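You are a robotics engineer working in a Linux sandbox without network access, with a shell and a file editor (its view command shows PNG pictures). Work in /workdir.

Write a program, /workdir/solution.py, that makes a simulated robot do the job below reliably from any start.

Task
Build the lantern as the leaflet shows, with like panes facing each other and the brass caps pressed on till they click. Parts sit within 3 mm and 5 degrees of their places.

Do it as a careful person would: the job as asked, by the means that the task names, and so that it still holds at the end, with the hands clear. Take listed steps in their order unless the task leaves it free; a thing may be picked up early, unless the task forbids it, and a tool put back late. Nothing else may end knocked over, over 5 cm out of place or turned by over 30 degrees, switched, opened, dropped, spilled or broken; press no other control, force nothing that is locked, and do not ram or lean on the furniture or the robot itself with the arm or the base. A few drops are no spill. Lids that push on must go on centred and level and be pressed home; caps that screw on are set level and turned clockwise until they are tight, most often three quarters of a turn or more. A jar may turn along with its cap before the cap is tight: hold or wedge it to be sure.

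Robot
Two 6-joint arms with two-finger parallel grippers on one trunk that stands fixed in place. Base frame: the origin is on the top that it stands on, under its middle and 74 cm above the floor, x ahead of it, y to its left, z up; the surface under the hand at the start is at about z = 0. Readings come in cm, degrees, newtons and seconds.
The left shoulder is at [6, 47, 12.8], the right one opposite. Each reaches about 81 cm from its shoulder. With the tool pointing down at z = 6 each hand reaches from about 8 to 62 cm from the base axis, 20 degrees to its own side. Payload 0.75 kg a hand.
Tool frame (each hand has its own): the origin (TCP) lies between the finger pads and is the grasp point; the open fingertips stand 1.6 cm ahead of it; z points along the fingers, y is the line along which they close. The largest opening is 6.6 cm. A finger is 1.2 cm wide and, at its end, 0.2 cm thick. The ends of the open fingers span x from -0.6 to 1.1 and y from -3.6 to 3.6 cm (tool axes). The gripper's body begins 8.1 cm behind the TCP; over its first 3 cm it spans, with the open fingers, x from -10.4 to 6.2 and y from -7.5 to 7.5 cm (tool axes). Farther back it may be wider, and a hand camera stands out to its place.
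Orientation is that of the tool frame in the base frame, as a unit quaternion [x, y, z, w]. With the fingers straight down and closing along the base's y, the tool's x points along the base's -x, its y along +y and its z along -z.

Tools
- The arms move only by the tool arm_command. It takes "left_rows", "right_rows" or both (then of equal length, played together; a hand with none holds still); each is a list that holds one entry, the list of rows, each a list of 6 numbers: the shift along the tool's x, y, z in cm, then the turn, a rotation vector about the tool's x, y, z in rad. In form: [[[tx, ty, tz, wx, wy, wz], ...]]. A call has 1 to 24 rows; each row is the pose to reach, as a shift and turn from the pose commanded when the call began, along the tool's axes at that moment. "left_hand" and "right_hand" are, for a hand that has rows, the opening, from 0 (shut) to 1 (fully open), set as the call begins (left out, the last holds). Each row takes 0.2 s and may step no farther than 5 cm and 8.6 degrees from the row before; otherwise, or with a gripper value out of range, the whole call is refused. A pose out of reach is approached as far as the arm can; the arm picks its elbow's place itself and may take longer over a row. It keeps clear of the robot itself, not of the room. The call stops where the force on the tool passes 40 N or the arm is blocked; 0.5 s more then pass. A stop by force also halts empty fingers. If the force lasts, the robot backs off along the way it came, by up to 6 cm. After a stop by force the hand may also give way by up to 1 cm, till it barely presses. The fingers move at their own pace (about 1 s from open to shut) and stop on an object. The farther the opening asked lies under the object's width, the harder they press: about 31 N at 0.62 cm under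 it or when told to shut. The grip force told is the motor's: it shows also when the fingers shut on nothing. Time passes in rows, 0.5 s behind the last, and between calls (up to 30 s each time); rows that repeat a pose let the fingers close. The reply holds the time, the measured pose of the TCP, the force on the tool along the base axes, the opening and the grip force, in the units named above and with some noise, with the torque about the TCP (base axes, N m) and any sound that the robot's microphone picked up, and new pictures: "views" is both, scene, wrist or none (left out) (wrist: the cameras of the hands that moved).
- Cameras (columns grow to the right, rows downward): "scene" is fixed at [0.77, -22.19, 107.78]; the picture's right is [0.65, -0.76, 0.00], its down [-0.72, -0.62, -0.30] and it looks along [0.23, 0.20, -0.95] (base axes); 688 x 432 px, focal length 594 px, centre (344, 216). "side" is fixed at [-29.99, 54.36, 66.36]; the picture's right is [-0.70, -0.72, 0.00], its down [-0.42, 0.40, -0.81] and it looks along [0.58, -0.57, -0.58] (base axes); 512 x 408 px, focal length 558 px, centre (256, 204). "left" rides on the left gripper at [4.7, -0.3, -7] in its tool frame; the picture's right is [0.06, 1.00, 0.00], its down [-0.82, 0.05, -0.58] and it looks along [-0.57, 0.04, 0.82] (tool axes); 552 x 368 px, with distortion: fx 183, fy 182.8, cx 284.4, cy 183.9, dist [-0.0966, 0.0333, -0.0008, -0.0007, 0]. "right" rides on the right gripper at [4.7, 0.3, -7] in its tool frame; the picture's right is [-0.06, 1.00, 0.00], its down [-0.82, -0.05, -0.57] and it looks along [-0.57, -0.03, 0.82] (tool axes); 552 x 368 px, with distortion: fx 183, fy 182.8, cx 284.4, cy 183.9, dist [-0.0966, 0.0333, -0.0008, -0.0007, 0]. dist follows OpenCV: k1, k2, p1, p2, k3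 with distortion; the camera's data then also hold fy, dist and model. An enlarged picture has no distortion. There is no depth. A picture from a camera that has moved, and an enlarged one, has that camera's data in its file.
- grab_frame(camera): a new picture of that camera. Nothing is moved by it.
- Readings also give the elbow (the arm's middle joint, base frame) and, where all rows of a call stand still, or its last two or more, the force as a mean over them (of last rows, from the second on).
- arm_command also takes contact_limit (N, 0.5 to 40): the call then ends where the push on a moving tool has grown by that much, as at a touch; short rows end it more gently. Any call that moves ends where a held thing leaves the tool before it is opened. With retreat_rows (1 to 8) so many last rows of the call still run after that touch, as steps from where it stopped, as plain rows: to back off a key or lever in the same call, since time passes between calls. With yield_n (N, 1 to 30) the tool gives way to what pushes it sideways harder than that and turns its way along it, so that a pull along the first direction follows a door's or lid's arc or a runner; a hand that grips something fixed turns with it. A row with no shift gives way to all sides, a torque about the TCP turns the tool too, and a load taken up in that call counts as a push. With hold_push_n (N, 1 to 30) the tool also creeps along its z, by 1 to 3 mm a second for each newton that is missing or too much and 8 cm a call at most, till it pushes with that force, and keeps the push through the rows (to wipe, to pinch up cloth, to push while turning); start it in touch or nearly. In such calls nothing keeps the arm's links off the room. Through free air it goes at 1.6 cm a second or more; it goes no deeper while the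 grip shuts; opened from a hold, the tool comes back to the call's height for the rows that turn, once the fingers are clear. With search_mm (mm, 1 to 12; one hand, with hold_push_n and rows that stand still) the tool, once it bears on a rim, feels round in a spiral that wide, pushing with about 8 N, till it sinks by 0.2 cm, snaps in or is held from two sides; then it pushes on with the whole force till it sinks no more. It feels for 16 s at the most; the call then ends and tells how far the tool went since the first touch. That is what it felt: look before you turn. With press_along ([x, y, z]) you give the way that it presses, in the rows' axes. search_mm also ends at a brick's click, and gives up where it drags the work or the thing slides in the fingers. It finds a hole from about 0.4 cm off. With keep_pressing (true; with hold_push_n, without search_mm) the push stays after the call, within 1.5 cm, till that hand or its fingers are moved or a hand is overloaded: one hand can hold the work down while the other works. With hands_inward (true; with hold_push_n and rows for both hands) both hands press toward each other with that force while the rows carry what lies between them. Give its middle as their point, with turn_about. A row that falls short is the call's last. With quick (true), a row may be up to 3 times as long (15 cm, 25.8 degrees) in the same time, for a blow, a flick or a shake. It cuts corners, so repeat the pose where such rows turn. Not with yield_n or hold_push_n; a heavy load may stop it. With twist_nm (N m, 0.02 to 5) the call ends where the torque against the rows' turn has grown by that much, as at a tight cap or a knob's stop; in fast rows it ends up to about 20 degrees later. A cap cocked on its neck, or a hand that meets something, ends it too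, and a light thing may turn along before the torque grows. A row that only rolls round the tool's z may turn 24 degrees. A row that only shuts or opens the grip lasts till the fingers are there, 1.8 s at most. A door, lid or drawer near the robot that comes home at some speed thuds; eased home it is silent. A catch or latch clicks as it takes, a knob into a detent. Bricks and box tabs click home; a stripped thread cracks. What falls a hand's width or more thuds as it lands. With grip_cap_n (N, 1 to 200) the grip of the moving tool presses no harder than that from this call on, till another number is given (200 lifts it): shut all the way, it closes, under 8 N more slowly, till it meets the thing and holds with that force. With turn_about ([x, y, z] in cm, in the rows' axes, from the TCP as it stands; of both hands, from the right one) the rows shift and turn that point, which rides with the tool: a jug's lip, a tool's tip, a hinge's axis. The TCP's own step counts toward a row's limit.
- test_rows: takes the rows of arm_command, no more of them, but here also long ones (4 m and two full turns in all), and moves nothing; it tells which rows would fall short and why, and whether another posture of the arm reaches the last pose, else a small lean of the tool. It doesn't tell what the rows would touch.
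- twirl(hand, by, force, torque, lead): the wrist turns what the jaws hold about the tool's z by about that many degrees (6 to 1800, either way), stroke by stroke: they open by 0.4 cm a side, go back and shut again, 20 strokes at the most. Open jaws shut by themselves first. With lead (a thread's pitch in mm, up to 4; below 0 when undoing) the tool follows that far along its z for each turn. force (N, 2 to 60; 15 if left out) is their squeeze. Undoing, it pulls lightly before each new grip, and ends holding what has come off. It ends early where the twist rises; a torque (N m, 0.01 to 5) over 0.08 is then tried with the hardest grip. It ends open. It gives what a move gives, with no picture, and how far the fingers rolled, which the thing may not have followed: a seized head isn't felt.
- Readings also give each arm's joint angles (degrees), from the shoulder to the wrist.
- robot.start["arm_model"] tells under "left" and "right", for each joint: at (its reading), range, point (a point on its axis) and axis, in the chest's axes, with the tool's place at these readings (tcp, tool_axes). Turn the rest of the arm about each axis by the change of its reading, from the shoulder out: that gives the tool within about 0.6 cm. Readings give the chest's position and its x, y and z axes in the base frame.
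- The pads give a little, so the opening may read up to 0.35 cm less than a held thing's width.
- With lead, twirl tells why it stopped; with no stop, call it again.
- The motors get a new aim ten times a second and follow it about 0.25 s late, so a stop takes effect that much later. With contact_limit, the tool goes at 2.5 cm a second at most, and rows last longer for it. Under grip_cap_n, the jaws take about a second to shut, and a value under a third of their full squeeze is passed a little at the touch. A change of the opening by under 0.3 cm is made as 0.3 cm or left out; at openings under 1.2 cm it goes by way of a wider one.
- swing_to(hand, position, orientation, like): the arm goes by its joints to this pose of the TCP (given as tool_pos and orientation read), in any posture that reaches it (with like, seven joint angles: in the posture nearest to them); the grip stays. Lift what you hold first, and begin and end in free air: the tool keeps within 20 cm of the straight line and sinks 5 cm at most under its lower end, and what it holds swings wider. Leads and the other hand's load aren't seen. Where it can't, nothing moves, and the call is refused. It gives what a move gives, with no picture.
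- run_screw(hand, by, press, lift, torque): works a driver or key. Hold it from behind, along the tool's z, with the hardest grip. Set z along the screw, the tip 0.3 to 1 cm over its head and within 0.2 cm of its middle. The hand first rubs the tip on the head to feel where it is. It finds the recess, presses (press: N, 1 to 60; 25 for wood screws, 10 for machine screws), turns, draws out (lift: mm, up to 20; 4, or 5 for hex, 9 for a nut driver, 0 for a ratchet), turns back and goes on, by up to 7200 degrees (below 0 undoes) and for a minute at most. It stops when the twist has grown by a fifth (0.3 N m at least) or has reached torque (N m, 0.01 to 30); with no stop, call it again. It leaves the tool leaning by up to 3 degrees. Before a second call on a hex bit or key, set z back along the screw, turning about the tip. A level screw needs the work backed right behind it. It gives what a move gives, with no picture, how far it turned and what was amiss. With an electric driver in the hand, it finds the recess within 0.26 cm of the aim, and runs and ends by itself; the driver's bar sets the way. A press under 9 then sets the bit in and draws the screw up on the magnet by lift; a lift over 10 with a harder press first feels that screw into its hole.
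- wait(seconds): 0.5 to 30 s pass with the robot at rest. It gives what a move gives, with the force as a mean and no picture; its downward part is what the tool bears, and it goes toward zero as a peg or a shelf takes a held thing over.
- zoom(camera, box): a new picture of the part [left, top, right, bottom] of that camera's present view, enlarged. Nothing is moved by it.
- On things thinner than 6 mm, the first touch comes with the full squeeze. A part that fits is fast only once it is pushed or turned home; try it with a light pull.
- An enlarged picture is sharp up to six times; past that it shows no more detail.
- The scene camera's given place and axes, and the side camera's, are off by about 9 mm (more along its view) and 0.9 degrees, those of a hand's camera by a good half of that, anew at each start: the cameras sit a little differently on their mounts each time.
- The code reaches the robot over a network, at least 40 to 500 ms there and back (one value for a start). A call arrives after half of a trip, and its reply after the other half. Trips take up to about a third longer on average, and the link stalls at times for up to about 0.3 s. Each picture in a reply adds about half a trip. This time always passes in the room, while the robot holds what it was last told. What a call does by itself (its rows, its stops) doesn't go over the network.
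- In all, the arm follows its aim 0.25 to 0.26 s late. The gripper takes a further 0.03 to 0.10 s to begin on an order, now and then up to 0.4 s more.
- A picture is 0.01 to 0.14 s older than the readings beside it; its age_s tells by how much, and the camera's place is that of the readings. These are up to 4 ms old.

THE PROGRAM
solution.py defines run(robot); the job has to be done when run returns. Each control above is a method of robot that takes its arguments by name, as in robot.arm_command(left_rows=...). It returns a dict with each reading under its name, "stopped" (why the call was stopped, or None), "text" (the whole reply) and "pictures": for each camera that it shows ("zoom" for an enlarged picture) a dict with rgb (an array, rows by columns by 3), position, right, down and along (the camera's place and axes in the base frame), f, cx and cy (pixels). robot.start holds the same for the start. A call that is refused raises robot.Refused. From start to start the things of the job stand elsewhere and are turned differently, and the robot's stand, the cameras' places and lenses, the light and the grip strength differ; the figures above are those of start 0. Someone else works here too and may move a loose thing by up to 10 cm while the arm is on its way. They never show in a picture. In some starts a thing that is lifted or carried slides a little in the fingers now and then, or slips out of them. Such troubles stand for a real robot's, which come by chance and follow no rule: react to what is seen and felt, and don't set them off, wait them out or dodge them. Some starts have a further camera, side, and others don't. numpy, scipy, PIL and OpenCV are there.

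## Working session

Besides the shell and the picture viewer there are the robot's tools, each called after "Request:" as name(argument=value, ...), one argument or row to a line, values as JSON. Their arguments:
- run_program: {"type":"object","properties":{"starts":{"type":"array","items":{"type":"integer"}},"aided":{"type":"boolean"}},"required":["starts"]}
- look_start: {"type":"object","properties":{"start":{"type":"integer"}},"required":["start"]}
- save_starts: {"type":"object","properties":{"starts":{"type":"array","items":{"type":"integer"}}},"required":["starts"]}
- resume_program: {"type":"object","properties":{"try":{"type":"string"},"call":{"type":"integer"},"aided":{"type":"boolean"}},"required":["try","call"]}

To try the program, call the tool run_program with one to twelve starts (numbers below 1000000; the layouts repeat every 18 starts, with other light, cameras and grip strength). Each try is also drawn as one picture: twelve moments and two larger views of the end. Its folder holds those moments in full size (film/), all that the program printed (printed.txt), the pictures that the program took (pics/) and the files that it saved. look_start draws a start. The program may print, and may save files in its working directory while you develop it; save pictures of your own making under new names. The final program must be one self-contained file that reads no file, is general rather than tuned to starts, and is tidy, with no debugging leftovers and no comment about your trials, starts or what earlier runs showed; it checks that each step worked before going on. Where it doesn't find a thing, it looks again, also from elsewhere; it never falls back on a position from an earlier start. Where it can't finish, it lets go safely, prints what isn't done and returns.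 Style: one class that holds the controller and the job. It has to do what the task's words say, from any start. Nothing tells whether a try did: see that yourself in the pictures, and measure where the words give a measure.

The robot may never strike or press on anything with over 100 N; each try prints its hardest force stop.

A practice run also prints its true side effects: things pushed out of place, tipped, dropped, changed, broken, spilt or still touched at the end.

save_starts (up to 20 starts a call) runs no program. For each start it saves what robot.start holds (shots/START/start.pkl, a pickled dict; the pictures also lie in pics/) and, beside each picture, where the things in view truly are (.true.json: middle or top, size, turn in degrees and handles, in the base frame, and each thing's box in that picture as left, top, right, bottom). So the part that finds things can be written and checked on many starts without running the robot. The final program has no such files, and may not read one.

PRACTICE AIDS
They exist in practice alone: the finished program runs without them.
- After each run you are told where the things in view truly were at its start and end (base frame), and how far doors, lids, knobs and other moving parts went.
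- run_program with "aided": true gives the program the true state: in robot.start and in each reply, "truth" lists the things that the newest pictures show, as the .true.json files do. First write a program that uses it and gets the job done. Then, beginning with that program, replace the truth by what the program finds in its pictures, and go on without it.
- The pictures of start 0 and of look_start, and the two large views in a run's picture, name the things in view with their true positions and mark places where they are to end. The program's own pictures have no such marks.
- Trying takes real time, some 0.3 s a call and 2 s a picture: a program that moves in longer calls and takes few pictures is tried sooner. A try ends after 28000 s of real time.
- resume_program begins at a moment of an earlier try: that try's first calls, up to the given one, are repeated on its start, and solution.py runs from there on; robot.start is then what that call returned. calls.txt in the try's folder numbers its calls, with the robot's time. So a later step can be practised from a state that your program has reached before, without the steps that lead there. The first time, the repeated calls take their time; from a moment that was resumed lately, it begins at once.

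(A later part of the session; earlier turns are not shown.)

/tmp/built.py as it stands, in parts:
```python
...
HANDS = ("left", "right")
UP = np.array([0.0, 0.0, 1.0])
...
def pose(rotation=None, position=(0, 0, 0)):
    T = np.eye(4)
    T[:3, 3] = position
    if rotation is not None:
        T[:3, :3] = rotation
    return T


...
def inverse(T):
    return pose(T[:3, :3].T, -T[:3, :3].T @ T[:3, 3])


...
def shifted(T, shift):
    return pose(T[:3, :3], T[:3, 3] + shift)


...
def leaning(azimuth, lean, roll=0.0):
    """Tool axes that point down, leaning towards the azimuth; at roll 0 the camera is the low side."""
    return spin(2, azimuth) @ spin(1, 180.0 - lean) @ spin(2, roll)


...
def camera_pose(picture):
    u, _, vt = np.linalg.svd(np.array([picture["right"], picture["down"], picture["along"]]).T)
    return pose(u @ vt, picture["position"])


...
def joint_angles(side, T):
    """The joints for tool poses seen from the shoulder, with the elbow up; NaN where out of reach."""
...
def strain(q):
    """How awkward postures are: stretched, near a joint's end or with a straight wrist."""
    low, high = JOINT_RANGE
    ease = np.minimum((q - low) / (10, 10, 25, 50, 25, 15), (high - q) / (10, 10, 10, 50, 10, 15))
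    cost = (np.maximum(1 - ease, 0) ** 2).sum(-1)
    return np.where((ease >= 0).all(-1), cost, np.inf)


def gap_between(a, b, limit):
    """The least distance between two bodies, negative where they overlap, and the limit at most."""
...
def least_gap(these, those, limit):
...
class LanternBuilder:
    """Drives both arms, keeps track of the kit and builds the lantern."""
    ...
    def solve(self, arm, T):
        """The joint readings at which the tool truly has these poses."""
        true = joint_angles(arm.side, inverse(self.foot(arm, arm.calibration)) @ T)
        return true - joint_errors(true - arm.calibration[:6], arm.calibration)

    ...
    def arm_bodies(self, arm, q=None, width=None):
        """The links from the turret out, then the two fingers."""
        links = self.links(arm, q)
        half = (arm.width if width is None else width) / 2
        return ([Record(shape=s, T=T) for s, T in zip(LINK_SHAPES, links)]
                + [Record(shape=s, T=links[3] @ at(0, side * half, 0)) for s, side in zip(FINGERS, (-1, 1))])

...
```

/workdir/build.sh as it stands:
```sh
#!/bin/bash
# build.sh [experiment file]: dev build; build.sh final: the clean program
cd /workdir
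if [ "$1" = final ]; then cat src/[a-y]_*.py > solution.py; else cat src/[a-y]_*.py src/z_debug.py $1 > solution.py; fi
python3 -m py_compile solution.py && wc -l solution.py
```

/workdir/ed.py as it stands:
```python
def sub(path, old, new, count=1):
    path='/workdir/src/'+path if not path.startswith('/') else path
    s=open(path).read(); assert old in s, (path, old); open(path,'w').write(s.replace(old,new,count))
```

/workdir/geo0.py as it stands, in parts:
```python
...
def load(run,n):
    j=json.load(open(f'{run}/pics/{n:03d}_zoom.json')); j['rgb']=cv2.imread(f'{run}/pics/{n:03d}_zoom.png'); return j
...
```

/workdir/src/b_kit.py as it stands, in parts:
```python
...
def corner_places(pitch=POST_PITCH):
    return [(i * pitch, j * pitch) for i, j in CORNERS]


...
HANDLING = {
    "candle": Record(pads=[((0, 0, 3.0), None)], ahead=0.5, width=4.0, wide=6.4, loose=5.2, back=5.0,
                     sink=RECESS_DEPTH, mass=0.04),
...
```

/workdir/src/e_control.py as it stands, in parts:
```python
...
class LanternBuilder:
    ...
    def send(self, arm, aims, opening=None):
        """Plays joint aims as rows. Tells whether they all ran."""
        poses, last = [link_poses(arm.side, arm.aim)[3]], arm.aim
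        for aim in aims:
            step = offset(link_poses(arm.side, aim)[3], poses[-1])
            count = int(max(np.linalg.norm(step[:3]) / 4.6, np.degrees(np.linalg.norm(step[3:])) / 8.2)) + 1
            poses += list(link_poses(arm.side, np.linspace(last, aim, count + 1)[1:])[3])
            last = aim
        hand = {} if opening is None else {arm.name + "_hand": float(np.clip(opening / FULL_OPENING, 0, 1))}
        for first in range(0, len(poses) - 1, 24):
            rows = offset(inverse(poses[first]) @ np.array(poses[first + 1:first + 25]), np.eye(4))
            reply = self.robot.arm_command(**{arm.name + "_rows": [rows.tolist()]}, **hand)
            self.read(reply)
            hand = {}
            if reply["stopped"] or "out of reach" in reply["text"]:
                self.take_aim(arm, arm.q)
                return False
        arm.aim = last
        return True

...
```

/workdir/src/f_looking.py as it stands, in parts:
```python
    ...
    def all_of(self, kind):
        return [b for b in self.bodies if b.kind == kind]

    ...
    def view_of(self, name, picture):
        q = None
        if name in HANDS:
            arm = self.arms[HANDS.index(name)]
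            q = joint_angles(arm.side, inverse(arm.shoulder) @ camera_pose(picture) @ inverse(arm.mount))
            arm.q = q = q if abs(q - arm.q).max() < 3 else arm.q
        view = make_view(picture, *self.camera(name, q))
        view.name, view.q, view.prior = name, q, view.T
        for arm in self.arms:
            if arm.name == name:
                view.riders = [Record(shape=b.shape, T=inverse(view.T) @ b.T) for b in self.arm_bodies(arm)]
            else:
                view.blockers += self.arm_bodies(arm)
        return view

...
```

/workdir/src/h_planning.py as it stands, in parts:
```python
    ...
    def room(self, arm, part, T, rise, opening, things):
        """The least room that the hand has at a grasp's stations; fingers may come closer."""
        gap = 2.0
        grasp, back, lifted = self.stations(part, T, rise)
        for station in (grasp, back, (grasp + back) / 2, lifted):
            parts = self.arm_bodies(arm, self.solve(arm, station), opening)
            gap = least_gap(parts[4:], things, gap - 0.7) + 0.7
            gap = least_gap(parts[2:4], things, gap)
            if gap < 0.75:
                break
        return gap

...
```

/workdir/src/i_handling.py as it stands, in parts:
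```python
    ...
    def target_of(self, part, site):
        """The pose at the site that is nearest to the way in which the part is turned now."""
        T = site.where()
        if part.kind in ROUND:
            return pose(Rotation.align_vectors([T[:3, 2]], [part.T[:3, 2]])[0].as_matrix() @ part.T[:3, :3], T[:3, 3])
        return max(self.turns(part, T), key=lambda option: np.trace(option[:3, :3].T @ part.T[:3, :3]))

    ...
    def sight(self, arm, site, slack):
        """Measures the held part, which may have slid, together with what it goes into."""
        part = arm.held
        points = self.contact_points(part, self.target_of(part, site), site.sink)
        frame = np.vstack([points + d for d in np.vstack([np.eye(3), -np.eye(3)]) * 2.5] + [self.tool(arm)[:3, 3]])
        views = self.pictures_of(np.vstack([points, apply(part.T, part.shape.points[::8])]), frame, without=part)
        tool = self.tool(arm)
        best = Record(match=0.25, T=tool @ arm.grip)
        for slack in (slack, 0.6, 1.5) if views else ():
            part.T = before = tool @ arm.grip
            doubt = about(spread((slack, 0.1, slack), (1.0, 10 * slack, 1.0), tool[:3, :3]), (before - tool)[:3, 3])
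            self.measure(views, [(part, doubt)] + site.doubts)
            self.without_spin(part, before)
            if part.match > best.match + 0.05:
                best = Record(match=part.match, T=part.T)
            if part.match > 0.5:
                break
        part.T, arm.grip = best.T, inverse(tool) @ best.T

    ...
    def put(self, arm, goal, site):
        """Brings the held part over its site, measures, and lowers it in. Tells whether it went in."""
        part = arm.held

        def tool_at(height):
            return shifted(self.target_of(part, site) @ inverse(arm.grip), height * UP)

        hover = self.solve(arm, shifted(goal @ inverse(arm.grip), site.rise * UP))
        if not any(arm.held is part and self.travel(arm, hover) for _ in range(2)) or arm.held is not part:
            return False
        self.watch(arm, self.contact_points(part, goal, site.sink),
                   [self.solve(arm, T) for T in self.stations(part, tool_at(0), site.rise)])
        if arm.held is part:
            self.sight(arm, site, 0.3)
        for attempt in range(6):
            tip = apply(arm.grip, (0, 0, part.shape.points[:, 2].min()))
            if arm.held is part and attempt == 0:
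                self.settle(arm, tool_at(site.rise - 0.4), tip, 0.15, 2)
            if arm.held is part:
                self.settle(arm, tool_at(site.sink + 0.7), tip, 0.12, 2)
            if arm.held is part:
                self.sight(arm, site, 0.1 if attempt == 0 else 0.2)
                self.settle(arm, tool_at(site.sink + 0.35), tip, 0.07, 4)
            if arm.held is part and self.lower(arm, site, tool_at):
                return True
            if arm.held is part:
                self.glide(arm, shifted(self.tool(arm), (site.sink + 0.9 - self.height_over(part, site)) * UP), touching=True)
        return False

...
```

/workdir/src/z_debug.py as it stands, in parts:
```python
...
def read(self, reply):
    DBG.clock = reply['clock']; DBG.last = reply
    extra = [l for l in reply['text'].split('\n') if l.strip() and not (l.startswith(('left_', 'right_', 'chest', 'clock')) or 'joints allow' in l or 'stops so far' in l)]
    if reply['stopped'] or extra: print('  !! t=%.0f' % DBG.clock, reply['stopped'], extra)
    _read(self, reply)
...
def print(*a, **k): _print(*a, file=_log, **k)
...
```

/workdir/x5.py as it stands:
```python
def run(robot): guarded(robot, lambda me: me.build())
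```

View /workdir/v/a.png

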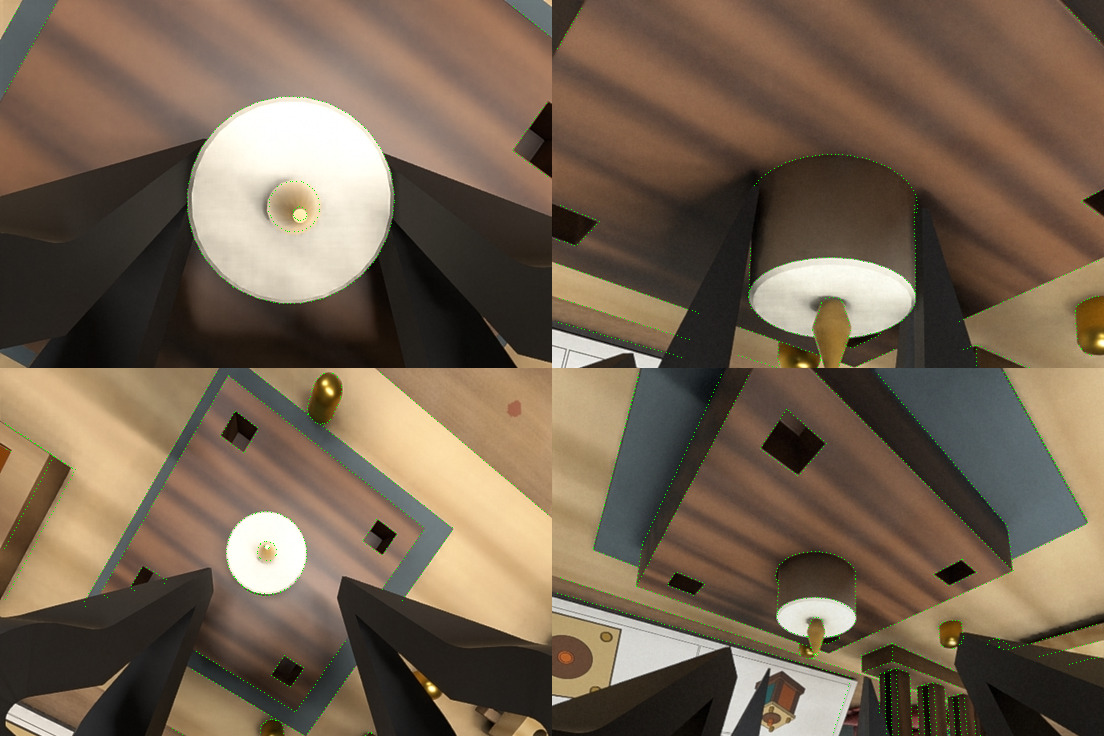

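```bash
cd /workdir && python3 - <<'E'
from ed import sub
sub('f_looking.py','''        q = None
        if name in HANDS:
            arm = self.arms[HANDS.index(name)]
            q = joint_angles(arm.side, inverse(arm.shoulder) @ camera_pose(picture) @ inverse(arm.mount))
            arm.q = q = q if abs(q - arm.q).max() < 3 else arm.q
''','''        q = self.arms[HANDS.index(name)].q if name in HANDS else None
''')
sub('b_kit.py','pads=[((0, 0, 3.0), None)], ahead=0.5, width=4.0','pads=[((0, 0, 3.25), None)], ahead=0.5, width=4.0')
sub('i_handling.py','''        def tool_at(height):
            return shifted(self.target_of(part, site) @ inverse(arm.grip), height * UP)
''','''        def tool_at(height):
            return shifted(self.target_of(part, site) @ inverse(arm.grip), (*aside, height))
''')
sub('i_handling.py','''        part = arm.held

        def tool_at''','''        part, aside = arm.held, (0, 0)

        def tool_at''')
sub('i_handling.py','''        for attempt in range(6):
''','''        for attempt, aside in enumerate([(0, 0), (0, 0)] + corner_places(0.1)):
''')
sub('h_planning.py','''            gap = least_gap(parts[2:4], things, gap)
''','''            gap = least_gap(parts[2:4], things, gap)
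            gap = least_gap(parts[3:4], parts[:2], gap + 1) - 1
''')
E
cat > t13.py <<'E'
exec(open('mock.py').read())
me=LanternBuilder.__new__(LanternBuilder)
import re
L=open('runs/015_start10/log.txt').read()
n=int(re.findall(r'STATE (\d+)',L[:L.index('out of reach')])[-1])
import __main__
vars(me).update(pickle.load(open('runs/015_start10/st/%04d.pkl'%n,'rb')))
cap=min(me.caps,key=lambda c:c.T[1,3]); arm=me.arms[1]
for az in range(0,360,30):
    T=pose(leaning(az,0),cap.T[:3,3]+(0,0,2+3.5)); q=me.solve(arm,T); b=me.arm_bodies(arm,q)
    print(az,T[:3,0],q,round(strain(q).item(),2),[round(gap_between(b[3],x,9),1) for x in b[:2]], round(least_gap(b[3:4],me.all_of('robot'),9),1))
print(re.findall(r'FIT cap.*',L)[:3])
E
python3 t13.py
```

```text
0 [-1.  0. -0.] [ 17.11 -31.18 150.48   0.6   60.77  16.7 ] 0.0 [np.float64(3.2), np.float64(6.5)] 9
30 [-0.87 -0.5  -0.  ] [ 17.11 -31.18 150.48   0.6   60.77 -13.3 ] 0.0 [np.float64(3.1), np.float64(6.4)] 9
60 [-0.5  -0.87 -0.  ] [ 17.11 -31.18 150.48   0.6   60.77 -43.3 ] 0.0 [np.float64(2.5), np.float64(4.8)] 9
90 [-0. -1. -0.] [ 17.11 -31.18 150.48   0.6   60.77 -73.3 ] 0.0 [np.float64(1.6), np.float64(4.9)] 9
120 [ 0.5  -0.87 -0.  ] [  17.11  -31.18  150.48    0.6    60.77 -103.3 ] 0.0 [np.float64(1.7), np.float64(4.8)] 9
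150 [ 0.87 -0.5  -0.  ] [  17.11  -31.18  150.48    0.6    60.77 -133.3 ] 0.0 [np.float64(0.7), np.float64(4.3)] 9
180 [ 1. -0. -0.] [  17.11  -31.18  150.48    0.6    60.77 -163.3 ] 0.31 [np.float64(-0.6), np.float64(2.2)] 9
210 [ 0.87  0.5  -0.  ] [ 17.11 -31.18 150.48   0.6   60.77 166.7 ] 0.61 [np.float64(-0.6), np.float64(2.2)] 9
240 [ 0.5   0.87 -0.  ] [ 17.11 -31.18 150.48   0.6   60.77 136.7 ] 0.0 [np.float64(-0.1), np.float64(3.2)] 9
270 [ 0.  1. -0.] [ 17.11 -31.18 150.48   0.6   60.77 106.7 ] 0.0 [np.float64(1.5), np.float64(4.5)] 9
300 [-0.5   0.87 -0.  ] [ 17.11 -31.18 150.48   0.6   60.77  76.7 ] 0.0 [np.float64(1.8), np.float64(5.1)] 9
330 [-0.87  0.5  -0.  ] [ 17.11 -31.18 150.48   0.6   60.77  46.7 ] 0.0 [np.float64(2.5), np.float64(5.1)] 9
["FIT cap [ -7.49 -39.23   1.55] ('right', np.float64(0.75), array([ 0.,  0., -1.]), array([-0.03, -1.  , -0.  ]))", "FIT cap [ -7.49 -39.23   1.55] ('right', np.float64(0.75), array([-0., -0., -1.]), array([ 0.03,  1.  , -0.  ]))", "FIT cap [ -7.51 -39.22   1.54] ('right', np.float64(0.74), array([ 0.,  0., -1.]), array([-0.88, -0.47, -0.  ]))"]
```

```bash
cd /workdir && python3 - <<'E'
from ed import sub
sub('h_planning.py','gap + 1) - 1','gap + 2) - 2')
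E
./build.sh x5.py
```

```text
1924 solution.py
```

Request:
run_program(
  starts=[114,115,116,117,119,120,121,122,123,124,125,110],
  aided=true,
)

```text
start 114: the program ran to its end; ended at 1202 s after 665 calls; force stops 2, the hardest at 40 N; side effects: none; picture: runs/018_start114/film.png
truly, at the start (base frame, cm): battery candle middle [28.3, 6.3, 4.4], turned 30.0 degrees; grooved post middle [42.0, 28.0, 8.8], turned -90.0 degrees; grooved post middle [42.0, 21.5, 8.8], turned -90.0 degrees; grooved post middle [42.0, 15.0, 8.8], turned -90.0 degrees; grooved post middle [42.0, 8.5, 8.8], turned -90.0 degrees; orange resin pane middle [41.0, -24.5, 6.6], turned 0.0 degrees; teal resin pane middle [41.0, -30.7, 6.6], turned 0.0 degrees; orange resin pane middle [41.0, -36.9, 6.6], turned 0.0 degrees; teal resin pane middle [41.0, -43.1, 6.6], turned 0.0 degrees; lantern top frame middle [28.0, 20.0, 3.0], turned -90.0 degrees; lantern lid middle [28.9, -39.8, 3.5], turned -56.0 degrees; brass cap middle [47.6, -39.4, 2.4], turned -97.0 degrees; brass cap middle [17.4, -5.2, 1.0], turned -121.0 degrees; brass cap middle [44.4, -5.0, 2.4], turned 99.0 degrees; brass cap middle [23.0, -13.3, 2.4], turned 17.0 degrees; lantern base middle [33.5, -8.0, 2.9], turned -90.0 degrees
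truly, at the end (base frame, cm): battery candle middle [33.5, -7.9, 5.5], turned -122.0 degrees; grooved post middle [38.5, -13.0, 9.8], turned 90.0 degrees; grooved post middle [28.5, -3.0, 9.8], turned -90.0 degrees; grooved post middle [38.5, -3.0, 9.8], turned 180.0 degrees; grooved post middle [28.5, -13.0, 9.8], turned 0.0 degrees; orange resin pane middle [33.5, -3.0, 9.4], turned 0.0 degrees; teal resin pane middle [38.6, -8.0, 9.4], turned 90.0 degrees; orange resin pane middle [33.5, -13.0, 9.4], turned 0.0 degrees; teal resin pane middle [28.5, -7.9, 9.4], turned 90.0 degrees; lantern top frame middle [33.5, -8.0, 15.4], turned 90.0 degrees; lantern lid middle [33.5, -8.0, 17.4], turned -40.0 degrees; brass cap middle [28.5, -13.0, 17.1], turned -142.0 degrees; brass cap middle [28.5, -2.9, 17.2], turned 104.0 degrees; brass cap middle [38.5, -13.0, 17.1], turned 47.0 degrees; brass cap middle [38.5, -3.0, 17.1], turned 112.0 degrees; red t-shirt middle [61.7, 32.7, 3.1], its own corners (two of the hem, then the upper outer ends) [[69.5, 33.4, 0.1], [62.3, 32.4, 0.1], [56.7, 42.8, 0.1], [67.1, 25.2, 0.1]], the middle of its top edge [53.3, 35.1, 0.5], 20% lying open
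['The lantern is built.'] snaps 4 cpu 245

start 115: the program ran to its end; ended at 1005 s after 601 calls; force stops 0; side effects: none; picture: runs/018_start115/film.png
truly, at the start (base frame, cm): battery candle middle [9.8, -0.8, 3.0], turned 45.0 degrees; grooved post middle [37.0, 28.0, 8.8], turned -90.0 degrees; grooved post middle [37.0, 21.5, 8.8], turned -90.0 degrees; grooved post middle [37.0, 15.0, 8.8], turned -90.0 degrees; grooved post middle [37.0, 8.5, 8.8], turned -90.0 degrees; orange resin pane middle [36.0, -24.5, 6.6], turned 0.0 degrees; teal resin pane middle [36.0, -30.7, 6.6], turned 0.0 degrees; orange resin pane middle [36.0, -36.9, 6.6], turned 0.0 degrees; teal resin pane middle [36.0, -43.1, 6.6], turned 0.0 degrees; lantern top frame middle [23.0, 20.0, 3.0], turned -90.0 degrees; lantern lid middle [38.9, -49.7, 3.0], turned 168.0 degrees; brass cap middle [39.1, -20.9, 2.4], turned 59.0 degrees; brass cap middle [17.6, -33.6, 2.4], turned 125.0 degrees; brass cap middle [9.7, -30.3, 1.0], turned 112.0 degrees; brass cap middle [11.2, -35.4, 1.0], turned 148.0 degrees; lantern base middle [28.5, -8.0, 2.9], turned -90.0 degrees
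truly, at the end (base frame, cm): battery candle middle [28.5, -8.1, 5.5], turned 148.0 degrees; grooved post middle [33.5, -13.0, 9.8], turned 90.0 degrees; grooved post middle [23.5, -13.0, 9.8], turned 1.0 degrees; grooved post middle [23.5, -3.0, 9.8], turned -90.0 degrees; grooved post middle [33.5, -3.0, 9.8], turned 179.0 degrees; orange resin pane middle [28.5, -3.0, 9.4], turned 0.0 degrees; teal resin pane middle [33.5, -8.0, 9.4], turned 90.0 degrees; orange resin pane middle [28.5, -13.0, 9.4], turned 0.0 degrees; teal resin pane middle [23.5, -7.9, 9.4], turned 90.0 degrees; lantern top frame middle [28.5, -8.0, 15.4], turned 90.0 degrees; lantern lid middle [28.6, -7.9, 17.4], turned -13.0 degrees; brass cap middle [33.5, -13.0, 17.2], turned -76.0 degrees; brass cap middle [23.5, -3.0, 17.1], turned 175.0 degrees; brass cap middle [23.5, -13.0, 17.2], turned 130.0 degrees; brass cap middle [33.5, -3.0, 17.1], turned 15.0 degrees; teal pen blank middle [60.5, 54.0, 1.0], turned 90.0 degrees
['The lantern is built.'] snaps 4 cpu 185

start 116: the program ran to its end; ended at 1232 s after 736 calls; force stops 0; side effects: none; picture: runs/018_start116/film.png
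truly, at the start (base frame, cm): battery candle middle [14.2, -16.1, 4.4], turned -111.0 degrees; grooved post middle [37.0, 28.0, 8.8], turned -90.0 degrees; grooved post middle [37.0, 21.5, 8.8], turned -90.0 degrees; grooved post middle [37.0, 15.0, 8.8], turned -90.0 degrees; grooved post middle [37.0, 8.5, 8.8], turned -90.0 degrees; orange resin pane middle [36.0, -24.5, 6.6], turned 0.0 degrees; teal resin pane middle [36.0, -30.7, 6.6], turned 0.0 degrees; orange resin pane middle [36.0, -36.9, 6.6], turned 0.0 degrees; teal resin pane middle [36.0, -43.1, 6.6], turned 0.0 degrees; lantern top frame middle [23.0, 20.0, 3.0], turned -90.0 degrees; lantern lid middle [11.8, -33.3, 2.9], turned -169.0 degrees; brass cap middle [45.6, -36.3, 1.0], turned 120.0 degrees; brass cap middle [29.0, -32.7, 2.4], turned -44.0 degrees; brass cap middle [29.4, 10.7, 2.4], turned -47.0 degrees; brass cap middle [17.9, -9.8, 2.4], turned -1.0 degrees; lantern base middle [28.5, -8.0, 2.9], turned -90.0 degrees
truly, at the end (base frame, cm): battery candle middle [28.6, -7.9, 5.5], turned -110.0 degrees; grooved post middle [33.5, -12.9, 9.8], turned 90.0 degrees; grooved post middle [23.5, -13.0, 9.8], turned 0.0 degrees; grooved post middle [23.5, -2.9, 9.8], turned -90.0 degrees; grooved post middle [33.5, -2.9, 9.8], turned -180.0 degrees; orange resin pane middle [28.6, -2.9, 9.4], turned 0.0 degrees; teal resin pane middle [33.5, -7.9, 9.4], turned 90.0 degrees; orange resin pane middle [28.6, -12.9, 9.4], turned 0.0 degrees; teal resin pane middle [23.6, -7.9, 9.4], turned 90.0 degrees; lantern top frame middle [28.5, -7.9, 15.4], turned 91.0 degrees; lantern lid middle [28.6, -7.8, 17.4], turned 98.0 degrees; brass cap middle [33.6, -12.9, 17.1], turned 90.0 degrees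; brass cap middle [23.6, -12.9, 17.2], turned 127.0 degrees; brass cap middle [23.5, -2.9, 17.1], turned -124.0 degrees; brass cap middle [33.5, -2.9, 17.1], turned 103.0 degrees; red t-shirt middle [56.7, 32.7, 3.1], its own corners (two of the hem, then the upper outer ends) [[64.5, 33.4, 0.1], [57.3, 32.4, 0.1], [51.7, 42.8, 0.1], [62.1, 25.2, 0.1]], the middle of its top edge [48.3, 35.1, 0.5], 20% lying open
['The lantern is built.'] snaps 4 cpu 242

start 117: the program ran to its end; ended at 1049 s after 580 calls; force stops 0; side effects: none; picture: runs/018_start117/film.png
truly, at the start (base frame, cm): battery candle middle [10.1, 3.4, 3.0], turned -49.0 degrees; grooved post middle [37.0, 33.0, 8.8], turned -90.0 degrees; grooved post middle [37.0, 26.5, 8.8], turned -90.0 degrees; grooved post middle [37.0, 20.0, 8.8], turned -90.0 degrees; grooved post middle [37.0, 13.5, 8.8], turned -90.0 degrees; orange resin pane middle [36.0, -19.5, 6.6], turned 0.0 degrees; teal resin pane middle [36.0, -25.7, 6.6], turned 0.0 degrees; orange resin pane middle [36.0, -31.9, 6.6], turned 0.0 degrees; teal resin pane middle [36.0, -38.1, 6.6], turned 0.0 degrees; lantern top frame middle [23.0, 25.0, 3.0], turned -90.0 degrees; lantern lid middle [24.5, -37.9, 3.5], turned -144.0 degrees; brass cap middle [22.0, -22.6, 2.4], turned 14.0 degrees; brass cap middle [12.2, -17.5, 1.0], turned -13.0 degrees; brass cap middle [18.0, -0.9, 2.4], turned 6.0 degrees; brass cap middle [36.2, -44.8, 1.0], turned 125.0 degrees; lantern base middle [28.5, -3.0, 2.9], turned -90.0 degrees
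truly, at the end (base frame, cm): battery candle middle [28.5, -2.9, 5.5], turned 29.0 degrees; grooved post middle [23.5, 2.0, 9.8], turned -90.0 degrees; grooved post middle [33.5, 2.0, 9.8], turned -180.0 degrees; grooved post middle [33.5, -8.0, 9.8], turned 90.0 degrees; grooved post middle [23.5, -8.0, 9.8], turned 0.0 degrees; orange resin pane middle [28.5, 2.1, 9.4], turned 0.0 degrees; teal resin pane middle [33.5, -3.0, 9.4], turned 90.0 degrees; orange resin pane middle [28.4, -8.0, 9.4], turned 1.0 degrees; teal resin pane middle [23.5, -2.9, 9.4], turned 90.0 degrees; lantern top frame middle [28.6, -3.0, 15.4], turned 90.0 degrees; lantern lid middle [28.6, -3.0, 17.4], turned 71.0 degrees; brass cap middle [23.5, 2.0, 17.1], turned -92.0 degrees; brass cap middle [33.5, -8.0, 17.1], turned -1.0 degrees; brass cap middle [33.5, 2.0, 17.1], turned 35.0 degrees; brass cap middle [23.5, -8.0, 17.1], turned -161.0 degrees; red t-shirt middle [56.7, 37.7, 3.1], its own corners (two of the hem, then the upper outer ends) [[64.5, 38.4, 0.1], [57.3, 37.4, 0.1], [51.6, 47.8, 0.1], [62.1, 30.2, 0.1]], the middle of its top edge [48.3, 40.1, 0.5], 20% lying open
['The lantern is built.'] snaps 4 cpu 210

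start 119: the program ran to its end; ended at 1041 s after 580 calls; force stops 1, the hardest at 40 N; side effects: none; picture: runs/018_start119/film.png
truly, at the start (base frame, cm): battery candle middle [21.6, -2.1, 4.4], turned -149.0 degrees; grooved post middle [42.0, 33.0, 8.8], turned -90.0 degrees; grooved post middle [42.0, 26.5, 8.8], turned -90.0 degrees; grooved post middle [42.0, 20.0, 8.8], turned -90.0 degrees; grooved post middle [42.0, 13.5, 8.8], turned -90.0 degrees; orange resin pane middle [41.0, -19.5, 6.6], turned 0.0 degrees; teal resin pane middle [41.0, -25.7, 6.6], turned 0.0 degrees; orange resin pane middle [41.0, -31.9, 6.6], turned 0.0 degrees; teal resin pane middle [41.0, -38.1, 6.6], turned 0.0 degrees; lantern top frame middle [28.0, 25.0, 3.0], turned -90.0 degrees; lantern lid middle [13.6, -14.6, 2.1], turned 97.0 degrees; brass cap middle [45.7, -45.0, 1.0], turned -135.0 degrees; brass cap middle [33.8, -30.6, 2.4], turned 173.0 degrees; brass cap middle [36.3, -13.1, 2.5], turned -127.0 degrees; brass cap middle [49.5, -32.0, 1.0], turned -111.0 degrees; lantern base middle [33.5, -3.0, 2.9], turned -90.0 degrees
truly, at the end (base frame, cm): battery candle middle [33.5, -2.9, 5.5], turned -116.0 degrees; grooved post middle [28.5, 2.1, 9.8], turned -90.0 degrees; grooved post middle [38.6, -7.9, 9.8], turned 90.0 degrees; grooved post middle [28.6, -7.9, 9.8], turned 0.0 degrees; grooved post middle [38.5, 2.1, 9.8], turned -180.0 degrees; orange resin pane middle [33.5, 2.1, 9.4], turned 0.0 degrees; teal resin pane middle [38.5, -2.9, 9.4], turned 90.0 degrees; orange resin pane middle [33.5, -7.9, 9.4], turned 0.0 degrees; teal resin pane middle [28.5, -2.9, 9.4], turned 90.0 degrees; lantern top frame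 middle [33.6, -2.9, 15.4], turned 90.0 degrees; lantern lid middle [33.5, -2.8, 17.4], turned -145.0 degrees; brass cap middle [28.6, -7.9, 17.1], turned -62.0 degrees; brass cap middle [38.6, -7.9, 17.1], turned 51.0 degrees; brass cap middle [38.5, 2.1, 17.1], turned 147.0 degrees; brass cap middle [28.5, 2.1, 17.1], turned 179.0 degrees; red t-shirt middle [61.8, 37.7, 3.1], its own corners (two of the hem, then the upper outer ends) [[69.5, 38.4, 0.1], [62.3, 37.4, 0.1], [56.7, 47.8, 0.1], [67.2, 30.2, 0.1]], the middle of its top edge [53.3, 40.1, 0.5], 20% lying open
['The lantern is built.'] snaps 4 cpu 185

start 120: the program ran to its end; ended at 1135 s after 579 calls; force stops 1, the hardest at 40 N; side effects: none; picture: runs/018_start120/film.png
truly, at the start (base frame, cm): battery candle middle [17.4, 4.7, 4.5], turned 93.0 degrees; grooved post middle [37.0, 33.0, 8.8], turned -90.0 degrees; grooved post middle [37.0, 26.5, 8.8], turned -90.0 degrees; grooved post middle [37.0, 20.0, 8.8], turned -90.0 degrees; grooved post middle [37.0, 13.5, 8.8], turned -90.0 degrees; orange resin pane middle [36.0, -19.5, 6.6], turned 0.0 degrees; teal resin pane middle [36.0, -25.7, 6.6], turned 0.0 degrees; orange resin pane middle [36.0, -31.9, 6.6], turned 0.0 degrees; teal resin pane middle [36.0, -38.1, 6.6], turned 0.0 degrees; lantern top frame middle [23.0, 25.0, 3.0], turned -90.0 degrees; lantern lid middle [9.4, -18.4, 2.1], turned -169.0 degrees; brass cap middle [27.0, -31.9, 2.4], turned -27.0 degrees; brass cap middle [28.1, -25.2, 2.4], turned 178.0 degrees; brass cap middle [11.4, -2.3, 1.0], turned -123.0 degrees; brass cap middle [25.4, -47.6, 0.9], turned 168.0 degrees; lantern base middle [28.5, -3.0, 2.9], turned -90.0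 degrees
truly, at the end (base frame, cm): battery candle middle [28.5, -2.9, 5.5], turned 126.0 degrees; grooved post middle [23.5, 2.0, 9.8], turned -90.0 degrees; grooved post middle [33.5, 2.1, 9.8], turned -180.0 degrees; grooved post middle [33.5, -8.0, 9.8], turned 90.0 degrees; grooved post middle [23.5, -8.0, 9.8], turned 0.0 degrees; orange resin pane middle [28.5, 2.1, 9.4], turned 0.0 degrees; teal resin pane middle [33.5, -2.9, 9.4], turned -90.0 degrees; orange resin pane middle [28.5, -8.0, 9.4], turned 0.0 degrees; teal resin pane middle [23.5, -2.9, 9.4], turned 90.0 degrees; lantern top frame middle [28.5, -2.9, 15.4], turned 90.0 degrees; lantern lid middle [28.5, -2.9, 17.4], turned -140.0 degrees; brass cap middle [33.5, -8.0, 17.2], turned 3.0 degrees; brass cap middle [23.5, -8.0, 17.2], turned 103.0 degrees; brass cap middle [23.5, 2.0, 17.1], turned -123.0 degrees; brass cap middle [33.5, 2.1, 17.1], turned -115.0 degrees; red t-shirt middle [56.8, 37.7, 3.1], its own corners (two of the hem, then the upper outer ends) [[64.5, 38.4, 0.1], [57.3, 37.4, 0.1], [51.7, 47.8, 0.1], [62.2, 30.2, 0.1]], the middle of its top edge [48.3, 40.1, 0.5], 20% lying open
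['The lantern is built.'] snaps 4 cpu 184

start 121: the program ran to its end; ended at 1047 s after 593 calls; force stops 0; side effects: none; picture: runs/018_start121/film.png
truly, at the start (base frame, cm): battery candle middle [15.1, -7.8, 3.0], turned -64.0 degrees; grooved post middle [42.0, 28.0, 8.8], turned -90.0 degrees; grooved post middle [42.0, 21.5, 8.8], turned -90.0 degrees; grooved post middle [42.0, 15.0, 8.8], turned -90.0 degrees; grooved post middle [42.0, 8.5, 8.8], turned -90.0 degrees; orange resin pane middle [41.0, -24.5, 6.6], turned 0.0 degrees; teal resin pane middle [41.0, -30.7, 6.6], turned 0.0 degrees; orange resin pane middle [41.0, -36.9, 6.6], turned 0.0 degrees; teal resin pane middle [41.0, -43.1, 6.6], turned 0.0 degrees; lantern top frame middle [28.0, 20.0, 3.0], turned -90.0 degrees; lantern lid middle [26.1, -43.4, 3.5], turned -106.0 degrees; brass cap middle [26.3, 4.7, 2.4], turned 80.0 degrees; brass cap middle [23.7, -6.6, 2.5], turned -40.0 degrees; brass cap middle [13.5, -32.0, 0.9], turned 86.0 degrees; brass cap middle [50.0, -44.5, 1.0], turned -168.0 degrees; lantern base middle [33.5, -8.0, 2.9], turned -90.0 degrees
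truly, at the end (base frame, cm): battery candle middle [33.5, -7.9, 5.5], turned -29.0 degrees; grooved post middle [38.5, -13.0, 9.8], turned 89.0 degrees; grooved post middle [28.5, -3.0, 9.8], turned -90.0 degrees; grooved post middle [38.5, -2.9, 9.8], turned -180.0 degrees; grooved post middle [28.5, -13.0, 9.8], turned 0.0 degrees; orange resin pane middle [33.6, -3.0, 9.4], turned 0.0 degrees; teal resin pane middle [38.5, -7.9, 9.4], turned -90.0 degrees; orange resin pane middle [33.6, -12.9, 9.4], turned 0.0 degrees; teal resin pane middle [28.5, -8.0, 9.4], turned 90.0 degrees; lantern top frame middle [33.5, -7.9, 15.4], turned 90.0 degrees; lantern lid middle [33.5, -7.9, 17.4], turned -75.0 degrees; brass cap middle [28.6, -13.0, 17.2], turned 143.0 degrees; brass cap middle [28.5, -3.0, 17.2], turned -151.0 degrees; brass cap middle [38.6, -2.9, 17.2], turned -2.0 degrees; brass cap middle [38.5, -12.9, 17.2], turned -89.0 degrees; red t-shirt middle [61.7, 32.7, 3.1], its own corners (two of the hem, then the upper outer ends) [[69.5, 33.4, 0.1], [62.3, 32.4, 0.1], [56.7, 42.8, 0.1], [67.1, 25.2, 0.1]], the middle of its top edge [53.3, 35.1, 0.5], 20% lying open
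['The lantern is built.'] snaps 4 cpu 221

start 122: the program ran to its end; ended at 1078 s after 631 calls; force stops 1, the hardest at 40 N; side effects: none; picture: runs/018_start122/film.png
truly, at the start (base frame, cm): battery candle middle [19.7, -5.1, 3.0], turned -178.0 degrees; grooved post middle [47.0, 33.0, 8.8], turned -90.0 degrees; grooved post middle [47.0, 26.5, 8.8], turned -90.0 degrees; grooved post middle [47.0, 20.0, 8.8], turned -90.0 degrees; grooved post middle [47.0, 13.5, 8.8], turned -90.0 degrees; orange resin pane middle [46.0, -19.5, 6.6], turned 0.0 degrees; teal resin pane middle [46.0, -25.7, 6.6], turned 0.0 degrees; orange resin pane middle [46.0, -31.9, 6.6], turned 0.0 degrees; teal resin pane middle [46.0, -38.1, 6.6], turned 0.0 degrees; lantern top frame middle [33.0, 25.0, 3.0], turned -90.0 degrees; lantern lid middle [25.9, -37.1, 3.5], turned -127.0 degrees; brass cap middle [19.4, -13.0, 1.0], turned 88.0 degrees; brass cap middle [45.2, -45.4, 1.0], turned 60.0 degrees; brass cap middle [21.0, -26.2, 1.0], turned 5.0 degrees; brass cap middle [23.1, -12.0, 1.0], turned 177.0 degrees; lantern base middle [38.5, -3.0, 2.9], turned -90.0 degrees
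truly, at the end (base frame, cm): battery candle middle [38.5, -3.0, 5.5], turned -162.0 degrees; grooved post middle [43.5, -8.0, 9.8], turned 90.0 degrees; grooved post middle [33.5, -8.0, 9.8], turned -1.0 degrees; grooved post middle [33.5, 2.0, 9.8], turned -89.0 degrees; grooved post middle [43.5, 2.0, 9.8], turned -180.0 degrees; orange resin pane middle [38.6, 2.1, 9.4], turned 0.0 degrees; teal resin pane middle [43.5, -2.9, 9.4], turned 90.0 degrees; orange resin pane middle [38.6, -8.0, 9.4], turned 0.0 degrees; teal resin pane middle [33.6, -2.9, 9.4], turned 90.0 degrees; lantern top frame middle [38.5, -2.9, 15.4], turned 90.0 degrees; lantern lid middle [38.6, -2.9, 17.4], turned 58.0 degrees; brass cap middle [33.5, 2.0, 17.1], turned 11.0 degrees; brass cap middle [33.5, -8.0, 17.1], turned 92.0 degrees; brass cap middle [43.6, 2.0, 17.2], turned 111.0 degrees; brass cap middle [43.5, -8.0, 17.1], turned -169.0 degrees; red t-shirt middle [66.7, 37.7, 3.1], its own corners (two of the hem, then the upper outer ends) [[74.5, 38.4, 0.1], [67.3, 37.4, 0.1], [61.6, 47.8, 0.1], [72.1, 30.2, 0.1]], the middle of its top edge [58.3, 40.1, 0.5], 20% lying open
['The lantern is built.'] snaps 4 cpu 217

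start 123: the program ran to its end; ended at 1060 s after 570 calls; force stops 0; side effects: none; picture: runs/018_start123/film.png
truly, at the start (base frame, cm): battery candle middle [29.7, 12.2, 4.4], turned 36.0 degrees; grooved post middle [37.0, 33.0, 8.8], turned -90.0 degrees; grooved post middle [37.0, 26.5, 8.8], turned -90.0 degrees; grooved post middle [37.0, 20.0, 8.8], turned -90.0 degrees; grooved post middle [37.0, 13.5, 8.8], turned -90.0 degrees; orange resin pane middle [36.0, -19.5, 6.6], turned 0.0 degrees; teal resin pane middle [36.0, -25.7, 6.6], turned 0.0 degrees; orange resin pane middle [36.0, -31.9, 6.6], turned 0.0 degrees; teal resin pane middle [36.0, -38.1, 6.6], turned 0.0 degrees; lantern top frame middle [23.0, 25.0, 3.0], turned -90.0 degrees; lantern lid middle [31.9, -46.3, 2.4], turned 117.0 degrees; brass cap middle [17.3, -37.7, 2.4], turned 56.0 degrees; brass cap middle [44.4, -32.7, 1.0], turned 131.0 degrees; brass cap middle [28.9, -27.4, 2.4], turned -22.0 degrees; brass cap middle [24.9, -26.3, 2.4], turned -22.0 degrees; lantern base middle [28.5, -3.0, 2.9], turned -90.0 degrees
truly, at the end (base frame, cm): battery candle middle [28.5, -2.9, 5.5], turned -161.0 degrees; grooved post middle [23.5, 2.0, 9.8], turned -90.0 degrees; grooved post middle [33.5, 2.0, 9.8], turned -180.0 degrees; grooved post middle [33.5, -8.0, 9.8], turned 90.0 degrees; grooved post middle [23.5, -8.0, 9.8], turned 0.0 degrees; orange resin pane middle [28.5, 2.0, 9.4], turned 0.0 degrees; teal resin pane middle [33.6, -2.9, 9.4], turned 90.0 degrees; orange resin pane middle [28.6, -8.0, 9.4], turned 0.0 degrees; teal resin pane middle [23.6, -3.0, 9.4], turned 90.0 degrees; lantern top frame middle [28.5, -3.0, 15.4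], turned 90.0 degrees; lantern lid middle [28.5, -2.9, 17.4], turned 115.0 degrees; brass cap middle [33.5, 2.0, 17.1], turned -139.0 degrees; brass cap middle [23.6, 2.0, 17.2], turned -32.0 degrees; brass cap middle [33.5, -8.0, 17.1], turned 8.0 degrees; brass cap middle [23.6, -8.0, 17.2], turned -85.0 degrees; red t-shirt middle [56.7, 37.7, 3.1], its own corners (two of the hem, then the upper outer ends) [[64.5, 38.4, 0.1], [57.3, 37.4, 0.1], [51.6, 47.8, 0.1], [62.1, 30.2, 0.1]], the middle of its top edge [48.3, 40.1, 0.5], 20% lying open
['The lantern is built.'] snaps 4 cpu 197

start 124: the program ran to its end; ended at 1108 s after 633 calls; force stops 1, the hardest at 40 N; side effects: none; picture: runs/018_start124/film.png
truly, at the start (base frame, cm): battery candle middle [30.2, -21.1, 4.4], turned -48.0 degrees; grooved post middle [47.0, 33.0, 8.8], turned -90.0 degrees; grooved post middle [47.0, 26.5, 8.8], turned -90.0 degrees; grooved post middle [47.0, 20.0, 8.8], turned -90.0 degrees; grooved post middle [47.0, 13.5, 8.8], turned -90.0 degrees; orange resin pane middle [46.0, -19.5, 6.6], turned 0.0 degrees; teal resin pane middle [46.0, -25.7, 6.6], turned 0.0 degrees; orange resin pane middle [46.0, -31.9, 6.6], turned 0.0 degrees; teal resin pane middle [46.0, -38.1, 6.6], turned 0.0 degrees; lantern top frame middle [33.0, 25.0, 3.0], turned -90.0 degrees; lantern lid middle [22.9, -37.8, 3.2], turned -103.0 degrees; brass cap middle [24.4, -20.9, 2.4], turned 78.0 degrees; brass cap middle [49.5, -48.5, 0.9], turned 1.0 degrees; brass cap middle [28.5, -3.6, 2.5], turned -45.0 degrees; brass cap middle [41.5, 10.1, 2.4], turned -42.0 degrees; lantern base middle [38.5, -3.0, 2.9], turned -90.0 degrees
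truly, at the end (base frame, cm): battery candle middle [38.6, -3.0, 5.5], turned -51.0 degrees; grooved post middle [43.5, -8.0, 9.8], turned 90.0 degrees; grooved post middle [33.5, -8.0, 9.8], turned 0.0 degrees; grooved post middle [33.5, 2.0, 9.8], turned -90.0 degrees; grooved post middle [43.5, 2.0, 9.8], turned -180.0 degrees; orange resin pane middle [38.5, 2.0, 9.4], turned 0.0 degrees; teal resin pane middle [43.6, -2.9, 9.4], turned 90.0 degrees; orange resin pane middle [38.6, -8.0, 9.4], turned 0.0 degrees; teal resin pane middle [33.6, -2.9, 9.4], turned 90.0 degrees; lantern top frame middle [38.6, -3.0, 15.4], turned -90.0 degrees; lantern lid middle [38.5, -2.9, 17.4], turned 46.0 degrees; brass cap middle [33.5, -8.0, 17.1], turned 137.0 degrees; brass cap middle [43.5, 2.0, 17.1], turned 97.0 degrees; brass cap middle [43.5, -8.0, 17.1], turned -45.0 degrees; brass cap middle [33.5, 2.0, 17.1], turned -84.0 degrees; red t-shirt middle [66.7, 37.7, 3.1], its own corners (two of the hem, then the upper outer ends) [[74.5, 38.4, 0.1], [67.3, 37.4, 0.1], [61.6, 47.8, 0.1], [72.1, 30.2, 0.1]], the middle of its top edge [58.3, 40.1, 0.5], 20% lying open
['The lantern is built.'] snaps 4 cpu 211

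start 125: the program ran to its end; ended at 1367 s after 761 calls; force stops 1, the hardest at 40 N; side effects: none; picture: runs/018_start125/film.png
truly, at the start (base frame, cm): battery candle middle [53.0, 17.0, 2.0], turned 93.0 degrees; grooved post middle [42.0, 28.0, 8.8], turned -90.0 degrees; grooved post middle [42.0, 21.5, 8.8], turned -90.0 degrees; grooved post middle [42.0, 15.0, 8.8], turned -90.0 degrees; grooved post middle [42.0, 8.5, 8.8], turned -90.0 degrees; orange resin pane middle [41.0, -24.5, 6.6], turned 0.0 degrees; teal resin pane middle [41.0, -30.7, 6.6], turned 0.0 degrees; orange resin pane middle [41.0, -36.9, 6.6], turned 0.0 degrees; teal resin pane middle [41.0, -43.1, 6.6], turned 0.0 degrees; lantern top frame middle [28.0, 20.0, 3.0], turned -90.0 degrees; lantern lid middle [23.5, -44.0, 3.5], turned 167.0 degrees; brass cap middle [47.4, -4.8, 2.4], turned 162.0 degrees; brass cap middle [28.9, 2.2, 2.5], turned 88.0 degrees; brass cap middle [18.0, -28.0, 0.9], turned -89.0 degrees; brass cap middle [44.7, -11.9, 2.4], turned 14.0 degrees; lantern base middle [33.5, -8.0, 2.9], turned -90.0 degrees
truly, at the end (base frame, cm): battery candle middle [33.6, -8.0, 5.5], turned 171.0 degrees; grooved post middle [38.5, -13.0, 9.8], turned 89.0 degrees; grooved post middle [28.5, -3.0, 9.8], turned -90.0 degrees; grooved post middle [38.5, -3.0, 9.8], turned -180.0 degrees; grooved post middle [28.5, -13.0, 9.8], turned 0.0 degrees; orange resin pane middle [33.5, -3.0, 9.4], turned 0.0 degrees; teal resin pane middle [38.5, -7.9, 9.4], turned 90.0 degrees; orange resin pane middle [33.5, -12.9, 9.4], turned 0.0 degrees; teal resin pane middle [28.5, -8.0, 9.4], turned 90.0 degrees; lantern top frame middle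 [33.6, -8.0, 15.4], turned 90.0 degrees; lantern lid middle [33.6, -8.0, 17.4], turned -10.0 degrees; brass cap middle [38.5, -13.0, 17.1], turned -50.0 degrees; brass cap middle [28.5, -3.0, 17.1], turned 59.0 degrees; brass cap middle [38.6, -3.0, 17.2], turned 179.0 degrees; brass cap middle [28.5, -13.0, 17.1], turned 61.0 degrees; red t-shirt middle [61.8, 32.7, 3.1], its own corners (two of the hem, then the upper outer ends) [[69.5, 33.4, 0.1], [62.3, 32.4, 0.1], [56.7, 42.8, 0.1], [67.2, 25.2, 0.1]], the middle of its top edge [53.3, 35.1, 0.5], 20% lying open
['The lantern is built.'] snaps 4 cpu 302

start 110: the program ran to its end; ended at 1016 s after 616 calls; force stops 0; side effects: none; picture: runs/018_start110/film.png
truly, at the start (base frame, cm): battery candle middle [25.6, -19.0, 4.5], turned 174.0 degrees; grooved post middle [42.0, 28.0, 8.8], turned -90.0 degrees; grooved post middle [42.0, 21.5, 8.8], turned -90.0 degrees; grooved post middle [42.0, 15.0, 8.8], turned -90.0 degrees; grooved post middle [42.0, 8.5, 8.8], turned -90.0 degrees; orange resin pane middle [41.0, -24.5, 6.6], turned 0.0 degrees; teal resin pane middle [41.0, -30.7, 6.6], turned 0.0 degrees; orange resin pane middle [41.0, -36.9, 6.6], turned 0.0 degrees; teal resin pane middle [41.0, -43.1, 6.6], turned 0.0 degrees; lantern top frame middle [28.0, 20.0, 3.0], turned -90.0 degrees; lantern lid middle [20.3, -38.4, 3.5], turned 41.0 degrees; brass cap middle [14.7, -1.4, 1.0], turned 13.0 degrees; brass cap middle [30.1, -34.3, 2.4], turned 71.0 degrees; brass cap middle [50.9, -35.5, 1.0], turned -23.0 degrees; brass cap middle [43.7, -18.6, 2.4], turned 43.0 degrees; lantern base middle [33.5, -8.0, 2.9], turned -90.0 degrees
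truly, at the end (base frame, cm): battery candle middle [33.5, -8.0, 5.5], turned 173.0 degrees; grooved post middle [38.5, -13.0, 9.8], turned 89.0 degrees; grooved post middle [28.5, -3.0, 9.8], turned -90.0 degrees; grooved post middle [38.5, -3.0, 9.8], turned 180.0 degrees; grooved post middle [28.5, -13.0, 9.8], turned 0.0 degrees; orange resin pane middle [33.6, -3.0, 9.4], turned 0.0 degrees; teal resin pane middle [38.5, -8.0, 9.4], turned 90.0 degrees; orange resin pane middle [33.5, -13.0, 9.4], turned 0.0 degrees; teal resin pane middle [28.6, -7.9, 9.4], turned 90.0 degrees; lantern top frame middle [33.5, -8.0, 15.4], turned 90.0 degrees; lantern lid middle [33.6, -7.9, 17.4], turned -80.0 degrees; brass cap middle [28.5, -3.0, 17.1], turned 44.0 degrees; brass cap middle [28.5, -12.9, 17.2], turned 165.0 degrees; brass cap middle [38.5, -13.0, 17.1], turned -23.0 degrees; brass cap middle [38.5, -3.0, 17.1], turned -27.0 degrees; red t-shirt middle [61.8, 32.7, 3.1], its own corners (two of the hem, then the upper outer ends) [[69.5, 33.4, 0.1], [62.3, 32.4, 0.1], [56.7, 42.8, 0.1], [67.2, 25.2, 0.1]], the middle of its top edge [53.3, 35.1, 0.5], 20% lying open
['The lantern is built.'] snaps 4 cpu 217
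```

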